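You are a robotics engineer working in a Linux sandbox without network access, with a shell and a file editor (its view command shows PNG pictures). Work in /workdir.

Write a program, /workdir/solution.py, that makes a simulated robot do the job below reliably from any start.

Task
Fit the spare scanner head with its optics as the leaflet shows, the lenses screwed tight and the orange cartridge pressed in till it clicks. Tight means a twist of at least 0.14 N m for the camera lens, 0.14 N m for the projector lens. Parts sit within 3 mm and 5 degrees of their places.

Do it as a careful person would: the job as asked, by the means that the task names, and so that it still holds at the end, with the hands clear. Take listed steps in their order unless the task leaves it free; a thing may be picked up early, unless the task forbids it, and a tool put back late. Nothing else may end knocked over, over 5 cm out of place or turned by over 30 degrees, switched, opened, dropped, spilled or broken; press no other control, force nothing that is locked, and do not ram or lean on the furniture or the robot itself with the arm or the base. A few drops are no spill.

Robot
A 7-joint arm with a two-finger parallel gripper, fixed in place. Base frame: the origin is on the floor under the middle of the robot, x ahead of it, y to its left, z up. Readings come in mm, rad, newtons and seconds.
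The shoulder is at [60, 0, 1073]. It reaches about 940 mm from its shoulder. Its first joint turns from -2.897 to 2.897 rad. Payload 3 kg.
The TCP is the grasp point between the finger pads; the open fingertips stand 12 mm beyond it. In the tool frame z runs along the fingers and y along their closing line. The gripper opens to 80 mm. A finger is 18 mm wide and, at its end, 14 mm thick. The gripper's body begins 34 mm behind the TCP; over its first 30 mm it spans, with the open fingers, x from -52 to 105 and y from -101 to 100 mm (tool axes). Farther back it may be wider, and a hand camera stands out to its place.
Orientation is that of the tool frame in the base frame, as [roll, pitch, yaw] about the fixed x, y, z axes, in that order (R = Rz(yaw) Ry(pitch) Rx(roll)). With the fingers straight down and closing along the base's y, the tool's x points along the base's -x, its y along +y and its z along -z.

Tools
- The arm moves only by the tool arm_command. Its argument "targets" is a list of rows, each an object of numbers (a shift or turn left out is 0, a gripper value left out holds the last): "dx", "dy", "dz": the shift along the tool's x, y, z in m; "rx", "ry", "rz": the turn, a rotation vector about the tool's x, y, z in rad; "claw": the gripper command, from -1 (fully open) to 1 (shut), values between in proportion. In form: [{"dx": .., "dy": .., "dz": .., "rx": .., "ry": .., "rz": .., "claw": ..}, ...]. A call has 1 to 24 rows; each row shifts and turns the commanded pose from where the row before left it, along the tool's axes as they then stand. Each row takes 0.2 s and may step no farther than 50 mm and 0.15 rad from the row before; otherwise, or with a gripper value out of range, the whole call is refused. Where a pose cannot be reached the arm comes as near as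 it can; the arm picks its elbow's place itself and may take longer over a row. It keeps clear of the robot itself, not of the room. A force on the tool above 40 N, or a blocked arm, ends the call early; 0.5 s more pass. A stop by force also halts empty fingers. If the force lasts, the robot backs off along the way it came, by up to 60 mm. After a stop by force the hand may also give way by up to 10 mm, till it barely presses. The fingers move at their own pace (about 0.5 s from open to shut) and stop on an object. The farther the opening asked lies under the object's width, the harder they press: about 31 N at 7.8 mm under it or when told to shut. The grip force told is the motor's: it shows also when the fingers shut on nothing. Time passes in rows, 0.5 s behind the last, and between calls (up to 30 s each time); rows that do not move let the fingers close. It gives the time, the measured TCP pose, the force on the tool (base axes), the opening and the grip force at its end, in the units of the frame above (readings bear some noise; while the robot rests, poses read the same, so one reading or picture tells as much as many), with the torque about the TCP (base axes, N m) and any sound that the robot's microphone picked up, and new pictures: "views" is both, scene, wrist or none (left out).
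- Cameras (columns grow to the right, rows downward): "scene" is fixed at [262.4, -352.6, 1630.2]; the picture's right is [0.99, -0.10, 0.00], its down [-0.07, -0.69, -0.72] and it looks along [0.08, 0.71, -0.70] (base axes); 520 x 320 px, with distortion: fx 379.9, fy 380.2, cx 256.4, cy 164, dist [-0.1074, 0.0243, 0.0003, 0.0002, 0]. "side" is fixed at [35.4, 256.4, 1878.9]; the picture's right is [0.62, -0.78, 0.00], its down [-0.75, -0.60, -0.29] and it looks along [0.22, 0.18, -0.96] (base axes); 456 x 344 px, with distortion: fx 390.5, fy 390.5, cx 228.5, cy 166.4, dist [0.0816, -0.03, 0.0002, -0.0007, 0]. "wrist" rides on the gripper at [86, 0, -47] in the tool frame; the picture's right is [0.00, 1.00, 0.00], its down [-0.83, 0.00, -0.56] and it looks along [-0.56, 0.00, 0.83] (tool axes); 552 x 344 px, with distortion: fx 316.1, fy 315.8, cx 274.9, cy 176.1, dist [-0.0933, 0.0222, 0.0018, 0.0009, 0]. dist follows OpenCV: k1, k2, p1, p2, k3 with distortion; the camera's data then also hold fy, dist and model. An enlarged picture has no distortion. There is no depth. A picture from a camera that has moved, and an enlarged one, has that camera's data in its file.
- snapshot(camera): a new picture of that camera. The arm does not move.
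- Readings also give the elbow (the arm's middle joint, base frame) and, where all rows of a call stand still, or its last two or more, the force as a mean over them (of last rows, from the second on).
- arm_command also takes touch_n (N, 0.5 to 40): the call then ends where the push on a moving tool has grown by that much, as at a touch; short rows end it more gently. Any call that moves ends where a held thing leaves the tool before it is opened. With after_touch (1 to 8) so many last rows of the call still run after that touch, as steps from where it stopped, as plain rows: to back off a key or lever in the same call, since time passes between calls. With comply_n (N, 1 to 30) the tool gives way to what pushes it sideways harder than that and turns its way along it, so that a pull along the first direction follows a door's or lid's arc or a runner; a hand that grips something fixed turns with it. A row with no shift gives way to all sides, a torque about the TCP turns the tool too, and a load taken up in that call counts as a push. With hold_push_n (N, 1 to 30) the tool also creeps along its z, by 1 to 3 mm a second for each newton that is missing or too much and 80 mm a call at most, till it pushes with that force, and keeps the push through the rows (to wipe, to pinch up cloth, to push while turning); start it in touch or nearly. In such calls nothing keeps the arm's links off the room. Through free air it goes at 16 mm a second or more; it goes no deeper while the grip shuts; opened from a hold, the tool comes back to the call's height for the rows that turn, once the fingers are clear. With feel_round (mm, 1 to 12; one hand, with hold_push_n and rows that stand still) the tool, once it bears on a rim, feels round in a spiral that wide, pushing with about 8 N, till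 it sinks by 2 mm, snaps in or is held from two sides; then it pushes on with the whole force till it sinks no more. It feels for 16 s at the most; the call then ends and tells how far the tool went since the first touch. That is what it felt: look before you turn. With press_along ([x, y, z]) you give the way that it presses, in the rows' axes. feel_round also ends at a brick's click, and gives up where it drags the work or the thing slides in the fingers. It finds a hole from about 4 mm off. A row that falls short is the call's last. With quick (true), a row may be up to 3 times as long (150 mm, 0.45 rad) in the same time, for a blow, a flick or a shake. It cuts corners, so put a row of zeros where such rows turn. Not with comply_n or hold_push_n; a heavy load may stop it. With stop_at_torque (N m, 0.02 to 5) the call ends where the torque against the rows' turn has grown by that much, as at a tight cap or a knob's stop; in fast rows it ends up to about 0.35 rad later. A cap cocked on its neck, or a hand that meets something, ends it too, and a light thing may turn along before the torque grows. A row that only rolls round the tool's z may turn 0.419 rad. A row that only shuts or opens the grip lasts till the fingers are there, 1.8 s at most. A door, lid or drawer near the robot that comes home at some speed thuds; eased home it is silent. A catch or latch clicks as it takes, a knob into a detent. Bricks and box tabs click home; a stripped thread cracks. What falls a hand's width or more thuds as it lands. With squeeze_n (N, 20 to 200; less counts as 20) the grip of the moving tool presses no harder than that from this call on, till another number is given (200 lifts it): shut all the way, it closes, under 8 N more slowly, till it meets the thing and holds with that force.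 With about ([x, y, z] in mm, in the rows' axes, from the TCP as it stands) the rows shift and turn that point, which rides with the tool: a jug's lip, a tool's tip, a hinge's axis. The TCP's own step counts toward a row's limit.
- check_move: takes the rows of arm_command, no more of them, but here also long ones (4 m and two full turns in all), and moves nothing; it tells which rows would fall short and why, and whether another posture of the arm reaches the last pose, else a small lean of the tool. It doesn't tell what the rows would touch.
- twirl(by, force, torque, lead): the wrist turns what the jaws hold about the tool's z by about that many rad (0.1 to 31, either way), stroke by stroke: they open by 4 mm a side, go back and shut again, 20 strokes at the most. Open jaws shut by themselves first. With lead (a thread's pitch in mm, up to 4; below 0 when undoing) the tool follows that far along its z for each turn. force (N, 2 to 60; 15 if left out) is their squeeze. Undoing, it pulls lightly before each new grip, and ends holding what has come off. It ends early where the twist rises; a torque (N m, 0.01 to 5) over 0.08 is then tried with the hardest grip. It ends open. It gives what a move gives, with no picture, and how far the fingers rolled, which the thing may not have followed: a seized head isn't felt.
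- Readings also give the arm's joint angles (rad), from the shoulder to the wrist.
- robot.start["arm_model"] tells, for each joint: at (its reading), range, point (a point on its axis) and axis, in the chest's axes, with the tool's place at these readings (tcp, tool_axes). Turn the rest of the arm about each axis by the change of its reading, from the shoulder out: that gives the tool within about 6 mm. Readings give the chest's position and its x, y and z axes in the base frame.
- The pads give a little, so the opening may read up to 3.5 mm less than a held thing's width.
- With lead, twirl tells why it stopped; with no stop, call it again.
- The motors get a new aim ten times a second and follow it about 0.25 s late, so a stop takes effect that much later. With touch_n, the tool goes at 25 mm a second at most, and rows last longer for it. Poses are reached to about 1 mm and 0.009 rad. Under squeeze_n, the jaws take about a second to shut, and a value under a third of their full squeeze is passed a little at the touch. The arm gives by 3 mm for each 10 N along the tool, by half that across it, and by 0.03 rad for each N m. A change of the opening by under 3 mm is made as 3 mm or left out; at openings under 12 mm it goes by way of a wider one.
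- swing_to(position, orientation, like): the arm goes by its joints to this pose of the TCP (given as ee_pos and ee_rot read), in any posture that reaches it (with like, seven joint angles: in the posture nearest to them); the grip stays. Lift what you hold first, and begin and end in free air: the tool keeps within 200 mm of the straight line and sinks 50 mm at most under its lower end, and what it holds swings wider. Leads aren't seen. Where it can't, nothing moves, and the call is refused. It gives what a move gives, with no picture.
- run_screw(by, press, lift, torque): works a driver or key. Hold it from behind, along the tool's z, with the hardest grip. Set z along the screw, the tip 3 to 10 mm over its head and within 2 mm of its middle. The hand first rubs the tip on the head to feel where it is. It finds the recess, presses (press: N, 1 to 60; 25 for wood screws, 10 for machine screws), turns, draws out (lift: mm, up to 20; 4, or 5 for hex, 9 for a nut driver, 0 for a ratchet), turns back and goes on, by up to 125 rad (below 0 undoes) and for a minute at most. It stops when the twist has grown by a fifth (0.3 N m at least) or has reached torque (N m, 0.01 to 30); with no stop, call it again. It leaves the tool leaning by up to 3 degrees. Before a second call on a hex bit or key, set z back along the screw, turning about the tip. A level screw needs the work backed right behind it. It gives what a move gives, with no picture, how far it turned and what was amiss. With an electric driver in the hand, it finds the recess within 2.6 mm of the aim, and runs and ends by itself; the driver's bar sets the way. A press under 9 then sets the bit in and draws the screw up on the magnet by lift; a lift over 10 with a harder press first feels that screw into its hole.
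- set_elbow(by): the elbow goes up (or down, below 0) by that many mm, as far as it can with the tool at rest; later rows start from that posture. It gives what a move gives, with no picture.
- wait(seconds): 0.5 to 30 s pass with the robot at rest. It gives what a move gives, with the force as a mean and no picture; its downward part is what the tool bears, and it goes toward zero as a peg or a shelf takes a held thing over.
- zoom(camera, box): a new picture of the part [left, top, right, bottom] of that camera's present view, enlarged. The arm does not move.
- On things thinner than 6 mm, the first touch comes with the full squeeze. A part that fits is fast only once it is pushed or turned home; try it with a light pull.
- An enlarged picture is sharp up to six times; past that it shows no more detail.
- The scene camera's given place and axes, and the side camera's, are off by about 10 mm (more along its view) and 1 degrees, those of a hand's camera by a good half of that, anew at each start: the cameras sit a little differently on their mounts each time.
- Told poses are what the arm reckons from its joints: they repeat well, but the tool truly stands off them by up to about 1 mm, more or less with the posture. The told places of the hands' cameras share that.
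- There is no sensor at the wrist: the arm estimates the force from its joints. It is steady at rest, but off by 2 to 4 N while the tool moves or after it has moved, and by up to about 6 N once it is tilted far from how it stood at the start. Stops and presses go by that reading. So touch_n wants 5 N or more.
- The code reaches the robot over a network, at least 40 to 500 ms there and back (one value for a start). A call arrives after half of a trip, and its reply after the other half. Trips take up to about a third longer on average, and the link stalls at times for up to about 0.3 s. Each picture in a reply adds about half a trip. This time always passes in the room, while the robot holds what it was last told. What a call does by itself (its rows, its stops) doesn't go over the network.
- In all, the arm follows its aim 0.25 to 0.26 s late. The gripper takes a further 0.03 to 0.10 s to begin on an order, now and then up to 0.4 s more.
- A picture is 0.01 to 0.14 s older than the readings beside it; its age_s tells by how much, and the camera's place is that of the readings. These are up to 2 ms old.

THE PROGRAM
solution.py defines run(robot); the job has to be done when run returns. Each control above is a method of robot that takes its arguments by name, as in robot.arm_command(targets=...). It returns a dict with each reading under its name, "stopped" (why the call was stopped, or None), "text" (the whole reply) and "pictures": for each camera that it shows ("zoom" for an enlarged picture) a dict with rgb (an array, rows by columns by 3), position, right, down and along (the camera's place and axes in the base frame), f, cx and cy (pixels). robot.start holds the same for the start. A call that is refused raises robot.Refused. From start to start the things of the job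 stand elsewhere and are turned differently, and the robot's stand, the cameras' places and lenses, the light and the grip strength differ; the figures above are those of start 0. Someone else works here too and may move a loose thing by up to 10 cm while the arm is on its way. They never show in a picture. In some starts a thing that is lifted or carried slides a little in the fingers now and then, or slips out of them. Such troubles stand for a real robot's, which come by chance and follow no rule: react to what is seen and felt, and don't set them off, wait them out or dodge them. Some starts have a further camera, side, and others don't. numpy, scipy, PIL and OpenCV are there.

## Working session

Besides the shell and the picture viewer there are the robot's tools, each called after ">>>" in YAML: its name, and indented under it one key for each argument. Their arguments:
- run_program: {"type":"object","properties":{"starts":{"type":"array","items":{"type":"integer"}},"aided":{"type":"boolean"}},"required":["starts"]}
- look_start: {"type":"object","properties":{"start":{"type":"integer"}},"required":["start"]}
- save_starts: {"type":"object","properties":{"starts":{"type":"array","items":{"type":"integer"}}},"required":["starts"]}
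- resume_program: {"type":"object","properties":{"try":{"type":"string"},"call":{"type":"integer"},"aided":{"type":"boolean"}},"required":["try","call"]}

Start 0 reads:
t: 0.0
ee_pos: [-25.9, 484.5, 1068.5]
ee_rot: [3.142, 0.0, 3.141]
ft_force: [0.0, 0.0, 0.0]
ft_torque: [0.0, 0.0, 0.0]
width: 80.0
finger_force: 0.1
joint angles: [0.719, -0.291, 0.97, 2.253, 0.274, 1.073, 1.536]
elbow: [-20.0, 20.9, 1389.0]
chest position: [0.0, -0.1, 1073.0]
chest axes: [[1.0, 0.0002, 0.0], [-0.0002, 1.0, 0.0], [0.0, 0.0, 1.0]]
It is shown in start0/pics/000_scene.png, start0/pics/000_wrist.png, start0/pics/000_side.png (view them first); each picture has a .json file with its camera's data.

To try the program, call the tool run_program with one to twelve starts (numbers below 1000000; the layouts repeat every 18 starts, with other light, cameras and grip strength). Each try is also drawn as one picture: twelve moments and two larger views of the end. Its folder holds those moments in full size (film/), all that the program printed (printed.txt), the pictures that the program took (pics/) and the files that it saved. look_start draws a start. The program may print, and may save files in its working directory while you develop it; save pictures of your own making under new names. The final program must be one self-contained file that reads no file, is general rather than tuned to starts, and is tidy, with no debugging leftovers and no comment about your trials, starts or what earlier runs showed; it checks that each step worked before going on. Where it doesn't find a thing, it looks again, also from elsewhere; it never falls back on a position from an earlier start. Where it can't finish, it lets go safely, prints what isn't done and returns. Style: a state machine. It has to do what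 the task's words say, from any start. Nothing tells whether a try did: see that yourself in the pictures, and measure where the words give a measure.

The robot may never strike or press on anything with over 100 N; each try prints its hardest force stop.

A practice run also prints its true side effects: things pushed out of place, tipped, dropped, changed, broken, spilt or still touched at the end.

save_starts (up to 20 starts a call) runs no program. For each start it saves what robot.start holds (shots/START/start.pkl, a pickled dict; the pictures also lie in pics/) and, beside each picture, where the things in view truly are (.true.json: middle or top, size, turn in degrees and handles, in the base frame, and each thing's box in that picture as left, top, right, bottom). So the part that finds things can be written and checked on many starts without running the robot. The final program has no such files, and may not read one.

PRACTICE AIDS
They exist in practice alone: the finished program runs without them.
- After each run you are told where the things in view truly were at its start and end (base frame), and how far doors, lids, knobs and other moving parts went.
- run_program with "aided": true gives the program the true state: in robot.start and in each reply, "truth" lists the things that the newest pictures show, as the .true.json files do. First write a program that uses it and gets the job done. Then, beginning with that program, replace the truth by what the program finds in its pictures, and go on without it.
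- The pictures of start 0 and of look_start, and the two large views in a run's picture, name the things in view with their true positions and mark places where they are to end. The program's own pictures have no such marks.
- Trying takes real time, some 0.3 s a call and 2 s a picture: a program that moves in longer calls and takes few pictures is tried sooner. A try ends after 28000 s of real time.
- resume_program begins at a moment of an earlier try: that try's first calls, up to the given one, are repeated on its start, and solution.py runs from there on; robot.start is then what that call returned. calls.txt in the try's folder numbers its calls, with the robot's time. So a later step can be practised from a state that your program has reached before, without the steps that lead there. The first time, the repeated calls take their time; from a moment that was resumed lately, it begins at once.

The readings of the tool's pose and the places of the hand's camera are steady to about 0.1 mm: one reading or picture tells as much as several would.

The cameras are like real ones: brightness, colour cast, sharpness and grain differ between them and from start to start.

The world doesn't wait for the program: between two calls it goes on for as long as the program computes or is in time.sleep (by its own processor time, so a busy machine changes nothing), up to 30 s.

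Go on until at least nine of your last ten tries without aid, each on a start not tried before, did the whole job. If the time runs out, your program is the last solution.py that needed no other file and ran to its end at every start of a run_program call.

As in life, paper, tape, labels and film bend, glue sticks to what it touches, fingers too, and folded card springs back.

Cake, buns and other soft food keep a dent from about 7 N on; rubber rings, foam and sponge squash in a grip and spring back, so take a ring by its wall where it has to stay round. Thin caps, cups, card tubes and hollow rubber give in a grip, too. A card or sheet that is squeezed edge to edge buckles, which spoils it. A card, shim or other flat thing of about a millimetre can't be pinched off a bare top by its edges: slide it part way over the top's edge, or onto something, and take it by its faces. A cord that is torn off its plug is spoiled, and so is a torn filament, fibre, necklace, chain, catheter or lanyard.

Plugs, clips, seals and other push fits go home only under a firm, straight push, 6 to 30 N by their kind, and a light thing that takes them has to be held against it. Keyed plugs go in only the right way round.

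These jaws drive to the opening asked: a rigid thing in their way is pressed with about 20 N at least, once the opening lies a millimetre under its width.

```bash
cd /workdir; ls -laR . | head -50; for f in start0/pics/*.json; do echo $f; cat $f; echo; done; nproc; free -g; python3 -V
```

```text
.:
total 16
drwxr-xr-x  4 agent agent 4096 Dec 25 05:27 .
drwxr-xr-x 22 root  root  4096 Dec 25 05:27 ..
drwxr-xr-x  2 agent agent 4096 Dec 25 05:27 pics
drwxr-xr-x  3 agent agent 4096 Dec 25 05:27 start0

./pics:
total 8
drwxr-xr-x 2 agent agent 4096 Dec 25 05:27 .
drwxr-xr-x 4 agent agent 4096 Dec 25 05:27 ..

./start0:
total 12
drwxr-xr-x 3 agent agent 4096 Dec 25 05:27 .
drwxr-xr-x 4 agent agent 4096 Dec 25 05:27 ..
drwxr-xr-x 2 agent agent 4096 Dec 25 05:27 pics

./start0/pics:
total 756
drwxr-xr-x 2 agent agent   4096 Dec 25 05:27 .
drwxr-xr-x 3 agent agent   4096 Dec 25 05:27 ..
-rw-r--r-- 1 agent agent    274 Jan  1  1970 000_scene.json
-rw-r--r-- 1 agent agent 273682 Jan  1  1970 000_scene.png
-rw-r--r-- 1 agent agent    271 Jan  1  1970 000_side.json
-rw-r--r-- 1 agent agent 197579 Jan  1  1970 000_side.png
-rw-r--r-- 1 agent agent    273 Jan  1  1970 000_wrist.json
-rw-r--r-- 1 agent agent 274809 Jan  1  1970 000_wrist.png
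start0/pics/000_scene.json
{"position": [262.4, -352.6, 1630.2], "right": [0.9945, -0.105, 0.0], "down": [-0.0733, -0.6949, -0.7153], "along": [0.0751, 0.7114, -0.6988], "f": 379.9, "cx": 256.4, "cy": 164.0, "fy": 380.2, "dist": [-0.1074, 0.0243, 0.0003, 0.0002, 0], "model": "radial", "age_s": 0.103}
start0/pics/000_side.json
{"position": [35.4, 256.4, 1878.9], "right": [0.6243, -0.7812, 0.0], "down": [-0.7488, -0.5984, -0.2851], "along": [0.2227, 0.178, -0.9585], "f": 390.5, "cx": 228.5, "cy": 166.4, "fy": 390.5, "dist": [0.0816, -0.03, 0.0002, -0.0007, 0], "model": "radial", "age_s": 0.082}
start0/pics/000_wrist.json
{"position": [-112.2, 483.8, 1115.9], "right": [-0.0009, 1.0, 0.0021], "down": [0.8266, -0.0005, 0.5628], "along": [0.5628, 0.0022, -0.8266], "f": 316.1, "cx": 274.9, "cy": 176.1, "fy": 315.8, "dist": [-0.0933, 0.0222, 0.0018, 0.0009, 0], "model": "radial", "age_s": 0.049}
2
               total        used        free      shared  buff/cache   available
Mem:               3           0           3           0           0           3
Swap:              0           0           0
Python 3.13.15
```

View /workdir/start0/pics/000_scene.png

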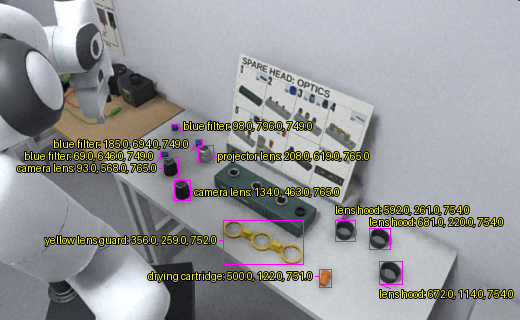

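View /workdir/start0/pics/000_wrist.png

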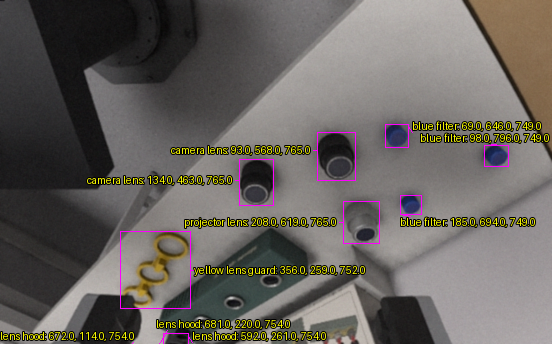

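View /workdir/start0/pics/000_side.png

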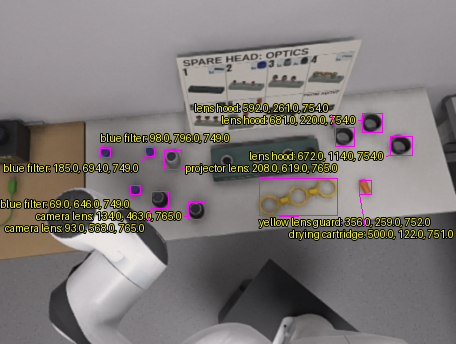

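```bash
cd /workdir; cat > solution.py <<'EOF'
import numpy as np
from PIL import Image
def run(robot):
    s = robot.start
    for k,v in s.items():
        if k!='pictures': print(k, v)
    print([m for m in dir(robot) if not m.startswith('_')])
    for cam,box in [('scene',[225,45,385,205]),('scene',[230,50,310,130]),('scene',[295,70,380,155]),('scene',[225,100,310,180]),('scene',[290,130,375,210]),('scene',[205,155,325,270]),('side',[170,30,370,145]),('side',[205,130,345,220])]:
        r = robot.zoom(camera=cam, box=box)
        p = r['pictures']['zoom']
        print(r['text'], p['rgb'].shape, {k:v for k,v in p.items() if k!='rgb'})
EOF
```

```text
(no output)
```

>>> run_program:
  starts: [0]
  aided: true

```text
start 0: the program ran to its end; ended at 2 s after 8 calls; force stops 0; side effects: none; picture: runs/001_start0/film.png
truly, at the start (base frame, mm): blue filter middle [98.0, 796.0, 749.0], turned 40.0 degrees; lens hood middle [672.0, 114.0, 754.0], turned 137.0 degrees; blue filter middle [185.0, 694.0, 749.0], turned -174.0 degrees; lens hood middle [681.0, 220.0, 754.0], turned 163.0 degrees; blue filter middle [69.0, 646.0, 749.0], turned -105.0 degrees; lens hood middle [592.0, 261.0, 754.0], turned -145.0 degrees; yellow lens guard middle [356.0, 259.0, 752.0], turned -34.0 degrees; camera lens middle [134.0, 463.0, 765.0], turned 73.0 degrees; projector lens middle [208.0, 619.0, 765.0], turned -10.0 degrees; camera lens middle [93.0, 568.0, 765.0], turned -152.0 degrees; drying cartridge middle [500.0, 122.0, 751.0], turned -119.0 degrees
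truly, at the end (base frame, mm): blue filter middle [98.0, 796.0, 749.0], turned 40.0 degrees; lens hood middle [672.0, 114.0, 754.0], turned 137.0 degrees; blue filter middle [185.0, 694.0, 749.0], turned -174.0 degrees; lens hood middle [681.0, 220.0, 754.0], turned 163.0 degrees; blue filter middle [69.0, 646.0, 749.0], turned -105.0 degrees; lens hood middle [592.0, 261.0, 754.0], turned -145.0 degrees; yellow lens guard middle [356.0, 259.0, 752.0], turned -34.0 degrees; camera lens middle [134.0, 463.0, 765.0], turned 73.0 degrees; projector lens middle [208.0, 619.0, 765.0], turned -10.0 degrees; camera lens middle [93.0, 568.0, 765.0], turned -152.0 degrees; drying cartridge middle [500.0, 122.0, 751.0], turned -119.0 degrees
alse], 'tcp': [-26.0, 484.4, -4.6], 'tool_axes': [[-1.0, -0.0006, -0.0002], [-0.0006, 1.0, 0.0001], [0.0002, 0.0001, -1.0]]}
['Refused', 'start']
1.97 times; it has an f, cx and cy of its own (321, 520, 3) {'position': array([ 262.4, -352.6, 1630.2]), 'right': array([ 0.9945, -0.105 ,  0.    ]), 'down': array([-0.0733, -0.6949, -0.7153]), 'along': array([ 0.0751,  0.7114, -0.6988]), 'f': 747.1, 'cx': 161.8, 'cy': 239.3, 'age_s': 0.079}
3.95 times; it has an f, cx and cy of its own (321, 520, 3) {'position': array([ 262.4, -352.6, 1630.2]), 'right': array([ 0.9945, -0.105 ,  0.    ]), 'down': array([-0.0733, -0.6949, -0.7153]), 'along': array([ 0.0751,  0.7114, -0.6988]), 'f': 1499.8, 'cx': 205.6, 'cy': 455.2, 'age_s': 0.098}
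3.70 times; it has an f, cx and cy of its own (321, 520, 3) {'position': array([ 262.4, -352.6, 1630.2]), 'right': array([ 0.9945, -0.105 ,  0.    ]), 'down': array([-0.0733, -0.6949, -0.7153]), 'along': array([ 0.0751,  0.7114, -0.6988]), 'f': 1407.0, 'cx': -44.8, 'cy': 354.1, 'age_s': 0.08}
4.00 times; it has an f, cx and cy of its own (321, 520, 3) {'position': array([ 262.4, -352.6, 1630.2]), 'right': array([ 0.9945, -0.105 ,  0.    ]), 'down': array([-0.0733, -0.6949, -0.7153]), 'along': array([ 0.0751,  0.7114, -0.6988]), 'f': 1519.6, 'cx': 215.3, 'cy': 256.9, 'age_s': 0.099}
3.97 times; it has an f, cx and cy of its own (321, 520, 3) {'position': array([ 262.4, -352.6, 1630.2]), 'right': array([ 0.9945, -0.105 ,  0.    ]), 'down': array([-0.0733, -0.6949, -0.7153]), 'along': array([ 0.0751,  0.7114, -0.6988]), 'f': 1508.0, 'cx': -45.0, 'cy': 136.3, 'age_s': 0.061}
2.76 times; it has an f, cx and cy of its own (321, 520, 3) {'position': array([ 262.4, -352.6, 1630.2]), 'right': array([ 0.9945, -0.105 ,  0.    ]), 'down': array([-0.0733, -0.6949, -0.7153]), 'along': array([ 0.0751,  0.7114, -0.6988]), 'f': 1049.4, 'cx': 235.8, 'cy': 24.9, 'age_s': 0.09}
2.30 times; it has an f, cx and cy of its own (347, 456, 3) {'position': array([  35.4,  256.4, 1878.9]), 'right': array([ 0.6243, -0.7812,  0.    ]), 'down': array([-0.7488, -0.5984, -0.2851]), 'along': array([ 0.2227,  0.178 , -0.9585]), 'f': 896.9, 'cx': 134.0, 'cy': 352.7, 'age_s': 0.119}
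3.27 times; it has an f, cx and cy of its own (347, 456, 3) {'position': array([  35.4,  256.4, 1878.9]), 'right': array([ 0.6243, -0.7812,  0.    ]), 'down': array([-0.7488, -0.5984, -0.2851]), 'along': array([ 0.2227,  0.178 , -0.9585]), 'f': 1278.6, 'cx': 76.7, 'cy': 145.3, 'age_s': 0.071}
```

>>> save_starts:
  starts: [0,1,2,3,4,5,6,7,8,9,10,11,12,13,14,15,16,17]

```text
shots/0: start.pkl, pics/000_scene.true.json, pics/000_wrist.true.json, pics/000_side.true.json
shots/1: start.pkl, pics/000_scene.true.json, pics/000_wrist.true.json, pics/000_side.true.json
shots/2: start.pkl, pics/000_scene.true.json, pics/000_wrist.true.json, pics/000_side.true.json
shots/3: start.pkl, pics/000_scene.true.json, pics/000_wrist.true.json, pics/000_side.true.json
shots/4: start.pkl, pics/000_scene.true.json, pics/000_wrist.true.json, pics/000_side.true.json
shots/5: start.pkl, pics/000_scene.true.json, pics/000_wrist.true.json, pics/000_side.true.json
shots/6: start.pkl, pics/000_scene.true.json, pics/000_wrist.true.json, pics/000_side.true.json
shots/7: start.pkl, pics/000_scene.true.json, pics/000_wrist.true.json, pics/000_side.true.json
shots/8: start.pkl, pics/000_scene.true.json, pics/000_wrist.true.json, pics/000_side.true.json
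shots/9: start.pkl, pics/000_scene.true.json, pics/000_wrist.true.json, pics/000_side.true.json
shots/10: start.pkl, pics/000_scene.true.json, pics/000_wrist.true.json, pics/000_side.true.json
shots/11: start.pkl, pics/000_scene.true.json, pics/000_wrist.true.json, pics/000_side.true.json
shots/12: start.pkl, pics/000_scene.true.json, pics/000_wrist.true.json, pics/000_side.true.json
shots/13: start.pkl, pics/000_scene.true.json, pics/000_wrist.true.json, pics/000_side.true.json
shots/14: start.pkl, pics/000_scene.true.json, pics/000_wrist.true.json, pics/000_side.true.json
shots/15: start.pkl, pics/000_scene.true.json, pics/000_wrist.true.json, pics/000_side.true.json
shots/16: start.pkl, pics/000_scene.true.json, pics/000_wrist.true.json, pics/000_side.true.json
shots/17: start.pkl, pics/000_scene.true.json, pics/000_wrist.true.json, pics/000_side.true.json
```

```bash
cd /workdir; ls -R runs/001_start0 | head -60; head -c 6000 runs/001_start0/printed.txt; cat shots/0/pics/000_scene.true.json
```

```text
runs/001_start0:
calls.txt
film
film.png
pics
printed.txt
solution.py

runs/001_start0/film:
00_0s.png
01_0s.png
02_0s.png
03_0s.png
04_0s.png
05_0s.png
06_2s.png
07_2s.png
08_2s.png
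09_2s.png
10_2s.png
11_2s.png

runs/001_start0/pics:
000_scene.json
000_scene.png
000_side.json
000_side.png
000_wrist.json
000_wrist.png
001_zoom.json
001_zoom.png
002_zoom.json
002_zoom.png
003_zoom.json
003_zoom.png
004_zoom.json
004_zoom.png
005_zoom.json
005_zoom.png
006_zoom.json
006_zoom.png
007_zoom.json
007_zoom.png
008_zoom.json
008_zoom.png
stopped None
text t: 0.0
ee_pos: [-25.9, 484.5, 1068.5]
ee_rot: [3.142, 0.0, 3.141]
ft_force: [0.0, 0.0, 0.0]
ft_torque: [0.0, 0.0, 0.0]
width: 80.0
finger_force: 0.1
joint angles: [0.719, -0.291, 0.97, 2.253, 0.274, 1.073, 1.536]
elbow: [-20.0, 20.9, 1389.0]
chest position: [0.0, -0.1, 1073.0]
chest axes: [[1.0, 0.0002, 0.0], [-0.0002, 1.0, 0.0], [0.0, 0.0, 1.0]]
t 0.0
ee_pos [-25.9, 484.5, 1068.5]
ee_rot [3.142, 0.0, 3.141]
ft_force [0.0, 0.0, 0.0]
ft_torque [0.0, 0.0, 0.0]
width 80.0
finger_force 0.1
joint angles [0.719, -0.291, 0.97, 2.253, 0.274, 1.073, 1.536]
elbow [-20.0, 20.9, 1389.0]
chest position [0.0, -0.1, 1073.0]
chest axes [[1.0, 0.0002, 0.0], [-0.0002, 1.0, 0.0], [0.0, 0.0, 1.0]]
truth [{'name': 'blue filter', 'centre': [98.0, 796.0, 749.0], 'size': [25.0, 25.0, 18.0], 'yaw': 40.0, 'tilt': 0, 'foot_top_z': [740.0, 758.0]}, {'name': 'lens hood', 'centre': [672.0, 114.0, 754.0], 'size': [54.0, 54.0, 28.0], 'yaw': 137.0, 'tilt': 0, 'foot_top_z': [740.0, 768.0]}, {'name': 'blue filter', 'centre': [185.0, 694.0, 749.0], 'size': [25.0, 25.0, 18.0], 'yaw': -174.0, 'tilt': 0, 'foot_top_z': [740.0, 758.0]}, {'name': 'lens hood', 'centre': [681.0, 220.0, 754.0], 'size': [54.0, 54.0, 28.0], 'yaw': 163.0, 'tilt': 0, 'foot_top_z': [740.0, 768.0]}, {'name': 'blue filter', 'centre': [69.0, 646.0, 749.0], 'size': [25.0, 25.0, 18.0], 'yaw': -105.0, 'tilt': 0, 'foot_top_z': [740.0, 758.0]}, {'name': 'lens hood', 'centre': [592.0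, 261.0, 754.0], 'size': [54.0, 54.0, 28.0], 'yaw': -145.0, 'tilt': 0, 'foot_top_z': [740.0, 768.0]}, {'name': 'yellow lens guard', 'centre': [356.0, 259.0, 752.0], 'size': [239.0, 59.0, 24.0], 'yaw': -34.0, 'tilt': 0, 'foot_top_z': [740.0, 764.0]}, {'name': 'camera lens', 'centre': [134.0, 463.0, 765.0], 'size': [46.0, 46.0, 50.0], 'yaw': 73.0, 'tilt': 0, 'foot_top_z': [740.0, 790.0]}, {'name': 'projector lens', 'centre': [208.0, 619.0, 765.0], 'size': [46.0, 46.0, 50.0], 'yaw': -10.0, 'tilt': 0, 'foot_top_z': [740.0, 790.0]}, {'name': 'camera lens', 'centre': [93.0, 568.0, 765.0], 'size': [46.0, 46.0, 50.0], 'yaw': -152.0, 'tilt': 0, 'foot_top_z': [740.0, 790.0]}, {'name': 'drying cartridge', 'centre': [500.0, 122.0, 751.0], 'size': [24.0, 24.0, 38.0], 'yaw': -119.0, 'tilt': 85, 'foot_top_z': [738.0, 765.0]}]
arm_model {'at': [0.71942, -0.29234, 0.9704, 2.25339, 0.27384, 1.07268, 1.53554], 'range': [[-2.86234, 2.86234], [-1.72788, 1.72788], [-2.86234, 2.86234], [0.10472, 3.03687], [-2.86234, 2.86234], [-0.57596, 3.12414], [-3.64774, 2.07694]], 'point': [[60.0, 0.0, 0.0], [60.0, 0.0, 0.0], [-8.5, -60.0, 302.6], [-19.8, 20.6, 316.0], [-29.0, 396.4, 202.4], [-29.0, 396.4, 202.4], [-26.0, 484.4, 95.4]], 'axis': [[0.0, 0.0, 1.0], [-0.659, 0.7521, 0.0], [-0.2168, -0.1899, 0.9576], [-0.9666, -0.0957, -0.2378], [0.0306, 0.878, -0.4777], [-0.9994, 0.0347, -0.0002], [0.0002, 0.0001, -1.0]], 'slides': [False, False, False, False, False, False, False], 'tcp': [-26.0, 484.4, -4.6], 'tool_axes': [[-1.0, -0.0006, -0.0002], [-0.0006, 1.0, 0.0001], [0.0002, 0.0001, -1.0]]}
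['Refused', 'start']
1.97 times; it has an f, cx and cy of its own (321, 520, 3) {'position': array([ 262.4, -352.6, 1630.2]), 'right': array([ 0.9945, -0.105 ,  0.    ]), 'down': array([-0.0733, -0.6949, -0.7153]), 'along': array([ 0.0751,  0.7114, -0.6988]), 'f': 747.1, 'cx': 161.8, 'cy': 239.3, 'age_s': 0.079}
3.95 times; it has an f, cx and cy of its own (321, 520, 3) {'position': array([ 262.4, -352.6, 1630.2]), 'right': array([ 0.9945, -0.105 ,  0.    ]), 'down': array([-0.0733, -0.6949, -0.7153]), 'along': array([ 0.0751,  0.7114, -0.6988]), 'f': 1499.8, 'cx': 205.6, 'cy': 455.2, 'age_s': 0.098}
3.70 times; it has an f, cx and cy of its own (321, 520, 3) {'position': array([ 262.4, -352.6, 1630.2]), 'right': array([ 0.9945, -0.105 ,  0.    ]), 'down': array([-0.0733, -0.6949, -0.7153]), 'along': array([ 0.0751,  0.7114, -0.6988]), 'f': 1407.0, 'cx': -44.8, 'cy': 354.1, 'age_s': 0.08}
4.00 times; it has an f, cx and cy of its own (321, 520, 3) {'position': array([ 262.4, -352.6, 1630.2]), 'right': array([ 0.9945, -0.105 ,  0.    ]), 'down': array([-0.0733, -0.6949, -0.7153]), 'along': array([ 0.0751,  0.7114, -0.6988]), 'f': 1519.6, 'cx': 215.3, 'cy': 256.9, 'age_s': 0.099}
3.97 times; it has an f, cx and cy of its own (321, 520, 3) {'position': array([ 262.4, -352.6, 1630.2]), 'right': array([ 0.9945, -0.105 ,  0.    ]), 'down': array([-0.0733, -0.6949, -0.7153]), 'along': array([ 0.0751,  0.7114, -0.6988]), 'f': 1508.0, 'cx': -45.0, 'cy': 136.3, 'age_s': 0.061}
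2.76 times; it has an f, cx and cy of its own (321, 520, 3) {'position': array([ 262.4, -352.6, 1630.2]), 'right': array([ 0.9945, -0.105 ,  0.    ]), 'down': array([-0.0733, -0.6949, -0.7153]), 'along': array([ 0.0751,  0.7114, -0.6988]), 'f': 1049.4, 'cx': 235.8, 'cy': 24.9, 'age_s': 0.09}
2.30 times; it has an f, cx and cy of its own (347, 456, 3) {'position': array([  35.4,  256.4, 1878.9]), 'right': array([ 0.6243, -0.7812,  0.    ]), 'down': array([-0.7488, -0.5984, -0.2851]), 'along': array([ 0.2227,  0.178 , -0.9585]), 'f': 896.9, 'cx': 134.0, 'cy': 352.7, 'age_s': 0.119}
3.27 times; it has an f, cx and cy of its own (347, 456, 3) {'position': array([  35.4,  256.4, 1878.9]), 'right': array([ 0.6243, -0.7812,  0.    ]), 'down': array([-0.7488, -0.5984, -0.2851]), 'along': array([ 0.2227,  0.178 , -0.9585]), 'f': 1278.6, 'cx': 76.7, 'cy': 145.3, 'age_s': 0.071}
{"time_s": 0.0, "things": [{"name": "blue filter", "centre": [98.0, 796.0, 749.0], "size": [25.0, 25.0, 18.0], "yaw": 40.0, "tilt": 0, "foot_top_z": [740.0, 758.0], "box": [171, 124, 179, 131]}, {"name": "lens hood", "centre": [672.0, 114.0, 754.0], "size": [54.0, 54.0, 28.0], "yaw": 137.0, "tilt": 0, "foot_top_z": [740.0, 768.0], "box": [379, 261, 402, 284]}, {"name": "blue filter", "centre": [185.0, 694.0, 749.0], "size": [25.0, 25.0, 18.0], "yaw": -174.0, "tilt": 0, "foot_top_z": [740.0, 758.0], "box": [195, 139, 202, 147]}, {"name": "lens hood", "centre": [681.0, 220.0, 754.0], "size": [54.0, 54.0, 28.0], "yaw": 163.0, "tilt": 0, "foot_top_z": [740.0, 768.0], "box": [369, 228, 390, 249]}, {"name": "blue filter", "centre": [69.0, 646.0, 749.0], "size": [25.0, 25.0, 18.0], "yaw": -105.0, "tilt": 0, "foot_top_z": [740.0, 758.0], "box": [160, 151, 169, 159]}, {"name": "lens hood", "centre": [592.0, 261.0, 754.0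], "size": [54.0, 54.0, 28.0], "yaw": -145.0, "tilt": 0, "foot_top_z": [740.0, 768.0], "box": [335, 220, 355, 241]}, {"name": "yellow lens guard", "centre": [356.0, 259.0, 752.0], "size": [239.0, 59.0, 24.0], "yaw": -34.0, "tilt": 0, "foot_top_z": [740.0, 764.0], "box": [223, 220, 303, 264]}, {"name": "camera lens", "centre": [134.0, 463.0, 765.0], "size": [46.0, 46.0, 50.0], "yaw": 73.0, "tilt": 0, "foot_top_z": [740.0, 790.0], "box": [174, 180, 190, 200]}, {"name": "projector lens", "centre": [208.0, 619.0, 765.0], "size": [46.0, 46.0, 50.0], "yaw": -10.0, "tilt": 0, "foot_top_z": [740.0, 790.0], "box": [198, 145, 213, 163]}, {"name": "camera lens", "centre": [93.0, 568.0, 765.0], "size": [46.0, 46.0, 50.0], "yaw": -152.0, "tilt": 0, "foot_top_z": [740.0, 790.0], "box": [163, 157, 178, 177]}, {"name": "drying cartridge", "centre": [500.0, 122.0, 751.0], "size": [24.0, 24.0, 38.0], "yaw": -119.0, "tilt": 85, "foot_top_z": [738.0, 765.0], "box": [319, 269, 331, 287]}]}
```

View /workdir/runs/001_start0/film.png

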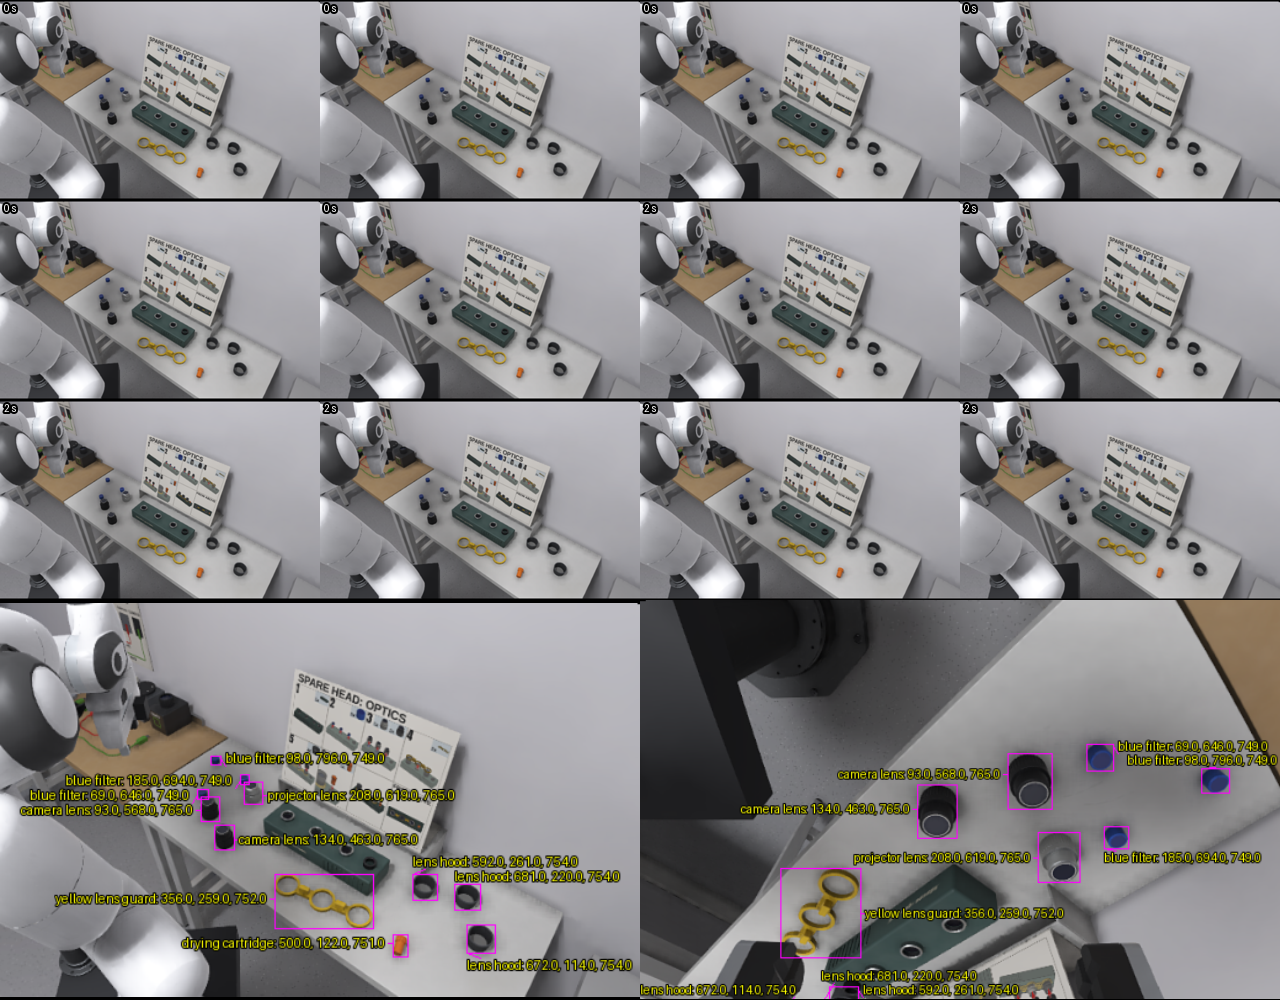

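```bash
cd /workdir; cat > mont.py <<'EOF'
import sys
from PIL import Image, ImageDraw
def mont(out, files, cols=2, scale=1.0, label=True):
    ims=[Image.open(f).convert('RGB') for f in files]
    ims=[i.resize((int(i.width*scale),int(i.height*scale)),Image.LANCZOS) for i in ims]
    w=max(i.width for i in ims);h=max(i.height for i in ims)
    rows=(len(ims)+cols-1)//cols
    M=Image.new('RGB',(w*cols,h*rows))
    for k,i in enumerate(ims):
        M.paste(i,((k%cols)*w,(k//cols)*h))
        if label: ImageDraw.Draw(M).text(((k%cols)*w+3,(k//cols)*h+3),'/'.join(files[k].split('/')[-3:]),fill=(255,255,0))
    M.save(out)
if __name__=='__main__':
    mont(sys.argv[1],sys.argv[4:],int(sys.argv[2]),float(sys.argv[3]))
EOF
mkdir -p v; python3 mont.py v/a.png 2 1.6 runs/001_start0/pics/00{2,3,4,5,6,8}_zoom.png
```

```text
(no output)
```

View /workdir/v/a.png

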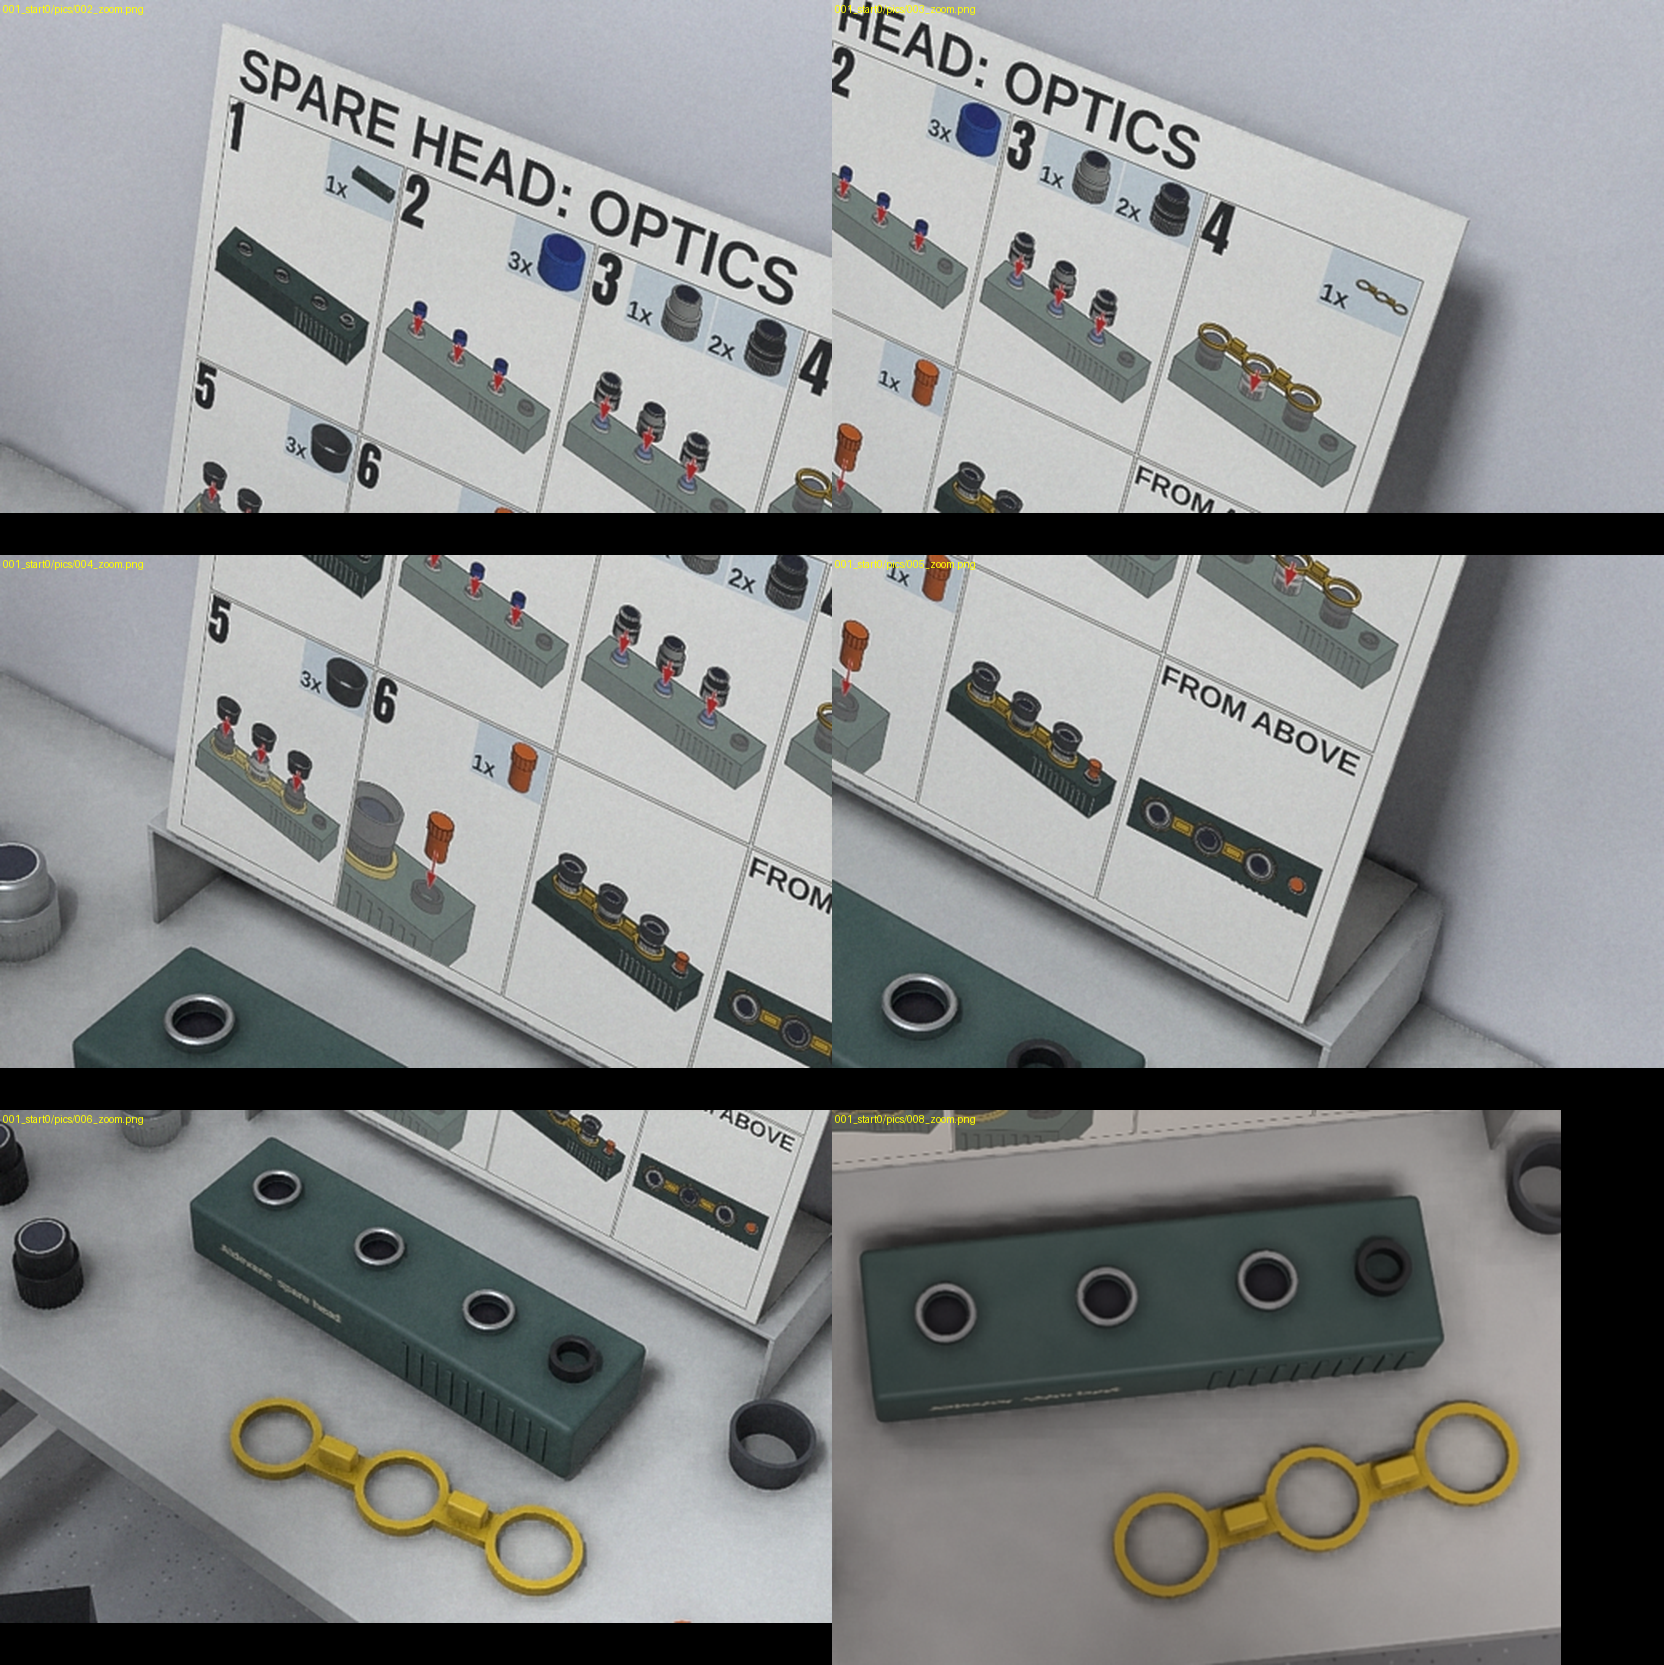

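```bash
cd /workdir; ls shots/*/pics | tr '\n' ' ' | head -c 1500; python3 mont.py v/a.png 3 1.0 $(for i in 0 1 2 3 4 5 6 7 8 9 10 11 12 13 14 15 16 17; do echo shots/$i/pics/000_scene.png; done);  python3 mont.py v/b.png 3 1.0 $(for i in 0 1 2 3 4 5 6 7 8 9 10 11 12 13 14 15 16 17; do echo shots/$i/pics/000_wrist.png; done)
python3 - <<'EOF'
import pickle, json, glob, numpy as np
for i in range(18):
    s=pickle.load(open(f'shots/{i}/start.pkl','rb'))
    print(i, s['ee_pos'], s['ee_rot'], s['joint angles'], s['chest position'], list(s['pictures']), s['pictures']['scene']['position'], s['pictures']['scene']['rgb'].shape, s['pictures']['wrist']['rgb'].shape, s['pictures']['wrist']['f'])
    T={}
    for f in glob.glob(f'shots/{i}/pics/*.true.json'):
        for t in json.load(open(f))['things']:
            T[(t['name'],tuple(t['centre']))]=t
    print('   ', '; '.join(f"{k[0].split()[-2][:4]}{k[0].split()[-1][:4]} {[int(x) for x in k[1]]}"+(f" y{t['yaw']} t{t['tilt']}" if 'guard' in k[0] or 'cart' in k[0] or t['tilt'] else '') for k,t in sorted(T.items())))
    if i<6: print('   ', set((k[0],tuple(t['size'])) for k,t in T.items()))
EOF
```

```text
shots/0/pics: 000_scene.json 000_scene.png 000_scene.true.json 000_side.json 000_side.png 000_side.true.json 000_wrist.json 000_wrist.png 000_wrist.true.json  shots/1/pics: 000_scene.json 000_scene.png 000_scene.true.json 000_side.json 000_side.png 000_side.true.json 000_wrist.json 000_wrist.png 000_wrist.true.json  shots/10/pics: 000_scene.json 000_scene.png 000_scene.true.json 000_side.json 000_side.png 000_side.true.json 000_wrist.json 000_wrist.png 000_wrist.true.json  shots/11/pics: 000_scene.json 000_scene.png 000_scene.true.json 000_side.json 000_side.png 000_side.true.json 000_wrist.json 000_wrist.png 000_wrist.true.json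  shots/12/pics: 000_scene.json 000_scene.png 000_scene.true.json 000_side.json 000_side.png 000_side.true.json 000_wrist.json 000_wrist.png 000_wrist.true.json  shots/13/pics: 000_scene.json 000_scene.png 000_scene.true.json 000_side.json 000_side.png 000_side.true.json 000_wrist.json 000_wrist.png 000_wrist.true.json  shots/14/pics: 000_scene.json 000_scene.png 000_scene.true.json 000_side.json 000_side.png 000_side.true.json 000_wrist.json 000_wrist.png 000_wrist.true.json  shots/15/pics: 000_scene.json 000_scene.png 000_scene.true.json 000_side.json 000_side.png 000_side.true.json 000_wrist.json 000_wrist.png 000_wrist.true.json  shots/16/pics: 000_scene.json 000_scene.png 000_scene.true.json 000_side.json 000_side.png 000_side.true.json 000_wrist.json 000_wrist.png 000_wrist.true.json  shots/17/pics: 000_scene.json 000_scene.png 000_scene.true.jso0 [-25.9, 484.5, 1068.5] [3.142, 0.0, 3.141] [0.719, -0.291, 0.97, 2.253, 0.274, 1.073, 1.536] [0.0, -0.1, 1073.0] ['scene', 'wrist', 'side'] [ 262.4 -352.6 1630.2] (320, 520, 3) (344, 552, 3) 316.1
    bluefilt [69, 646, 749]; bluefilt [98, 796, 749]; bluefilt [185, 694, 749]; camelens [93, 568, 765]; camelens [134, 463, 765]; dryicart [500, 122, 751] y-119.0 t85; lenshood [592, 261, 754]; lenshood [672, 114, 754]; lenshood [681, 220, 754]; projlens [208, 619, 765]; lensguar [356, 259, 752] y-34.0 t0
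    {('blue filter', (25.0, 25.0, 18.0)), ('yellow lens guard', (239.0, 59.0, 24.0)), ('drying cartridge', (24.0, 24.0, 38.0)), ('camera lens', (46.0, 46.0, 50.0)), ('projector lens', (46.0, 46.0, 50.0)), ('lens hood', (54.0, 54.0, 28.0))}
1 [467.6, 84.4, 1040.6] [-3.141, 0.002, 3.14] [0.185, -0.363, 0.019, 2.538, 0.009, 0.965, 0.199] [-0.1, -0.1, 1073.2] ['scene', 'wrist', 'side'] [ 640.3 -833.9 1895.3] (320, 520, 3) (344, 552, 3) 316.1Traceback (most recent call last):
  File "<stdin>", line 9, in <module>
  File "<stdin>", line 9, in <genexpr>
IndexError: list index out of range
```

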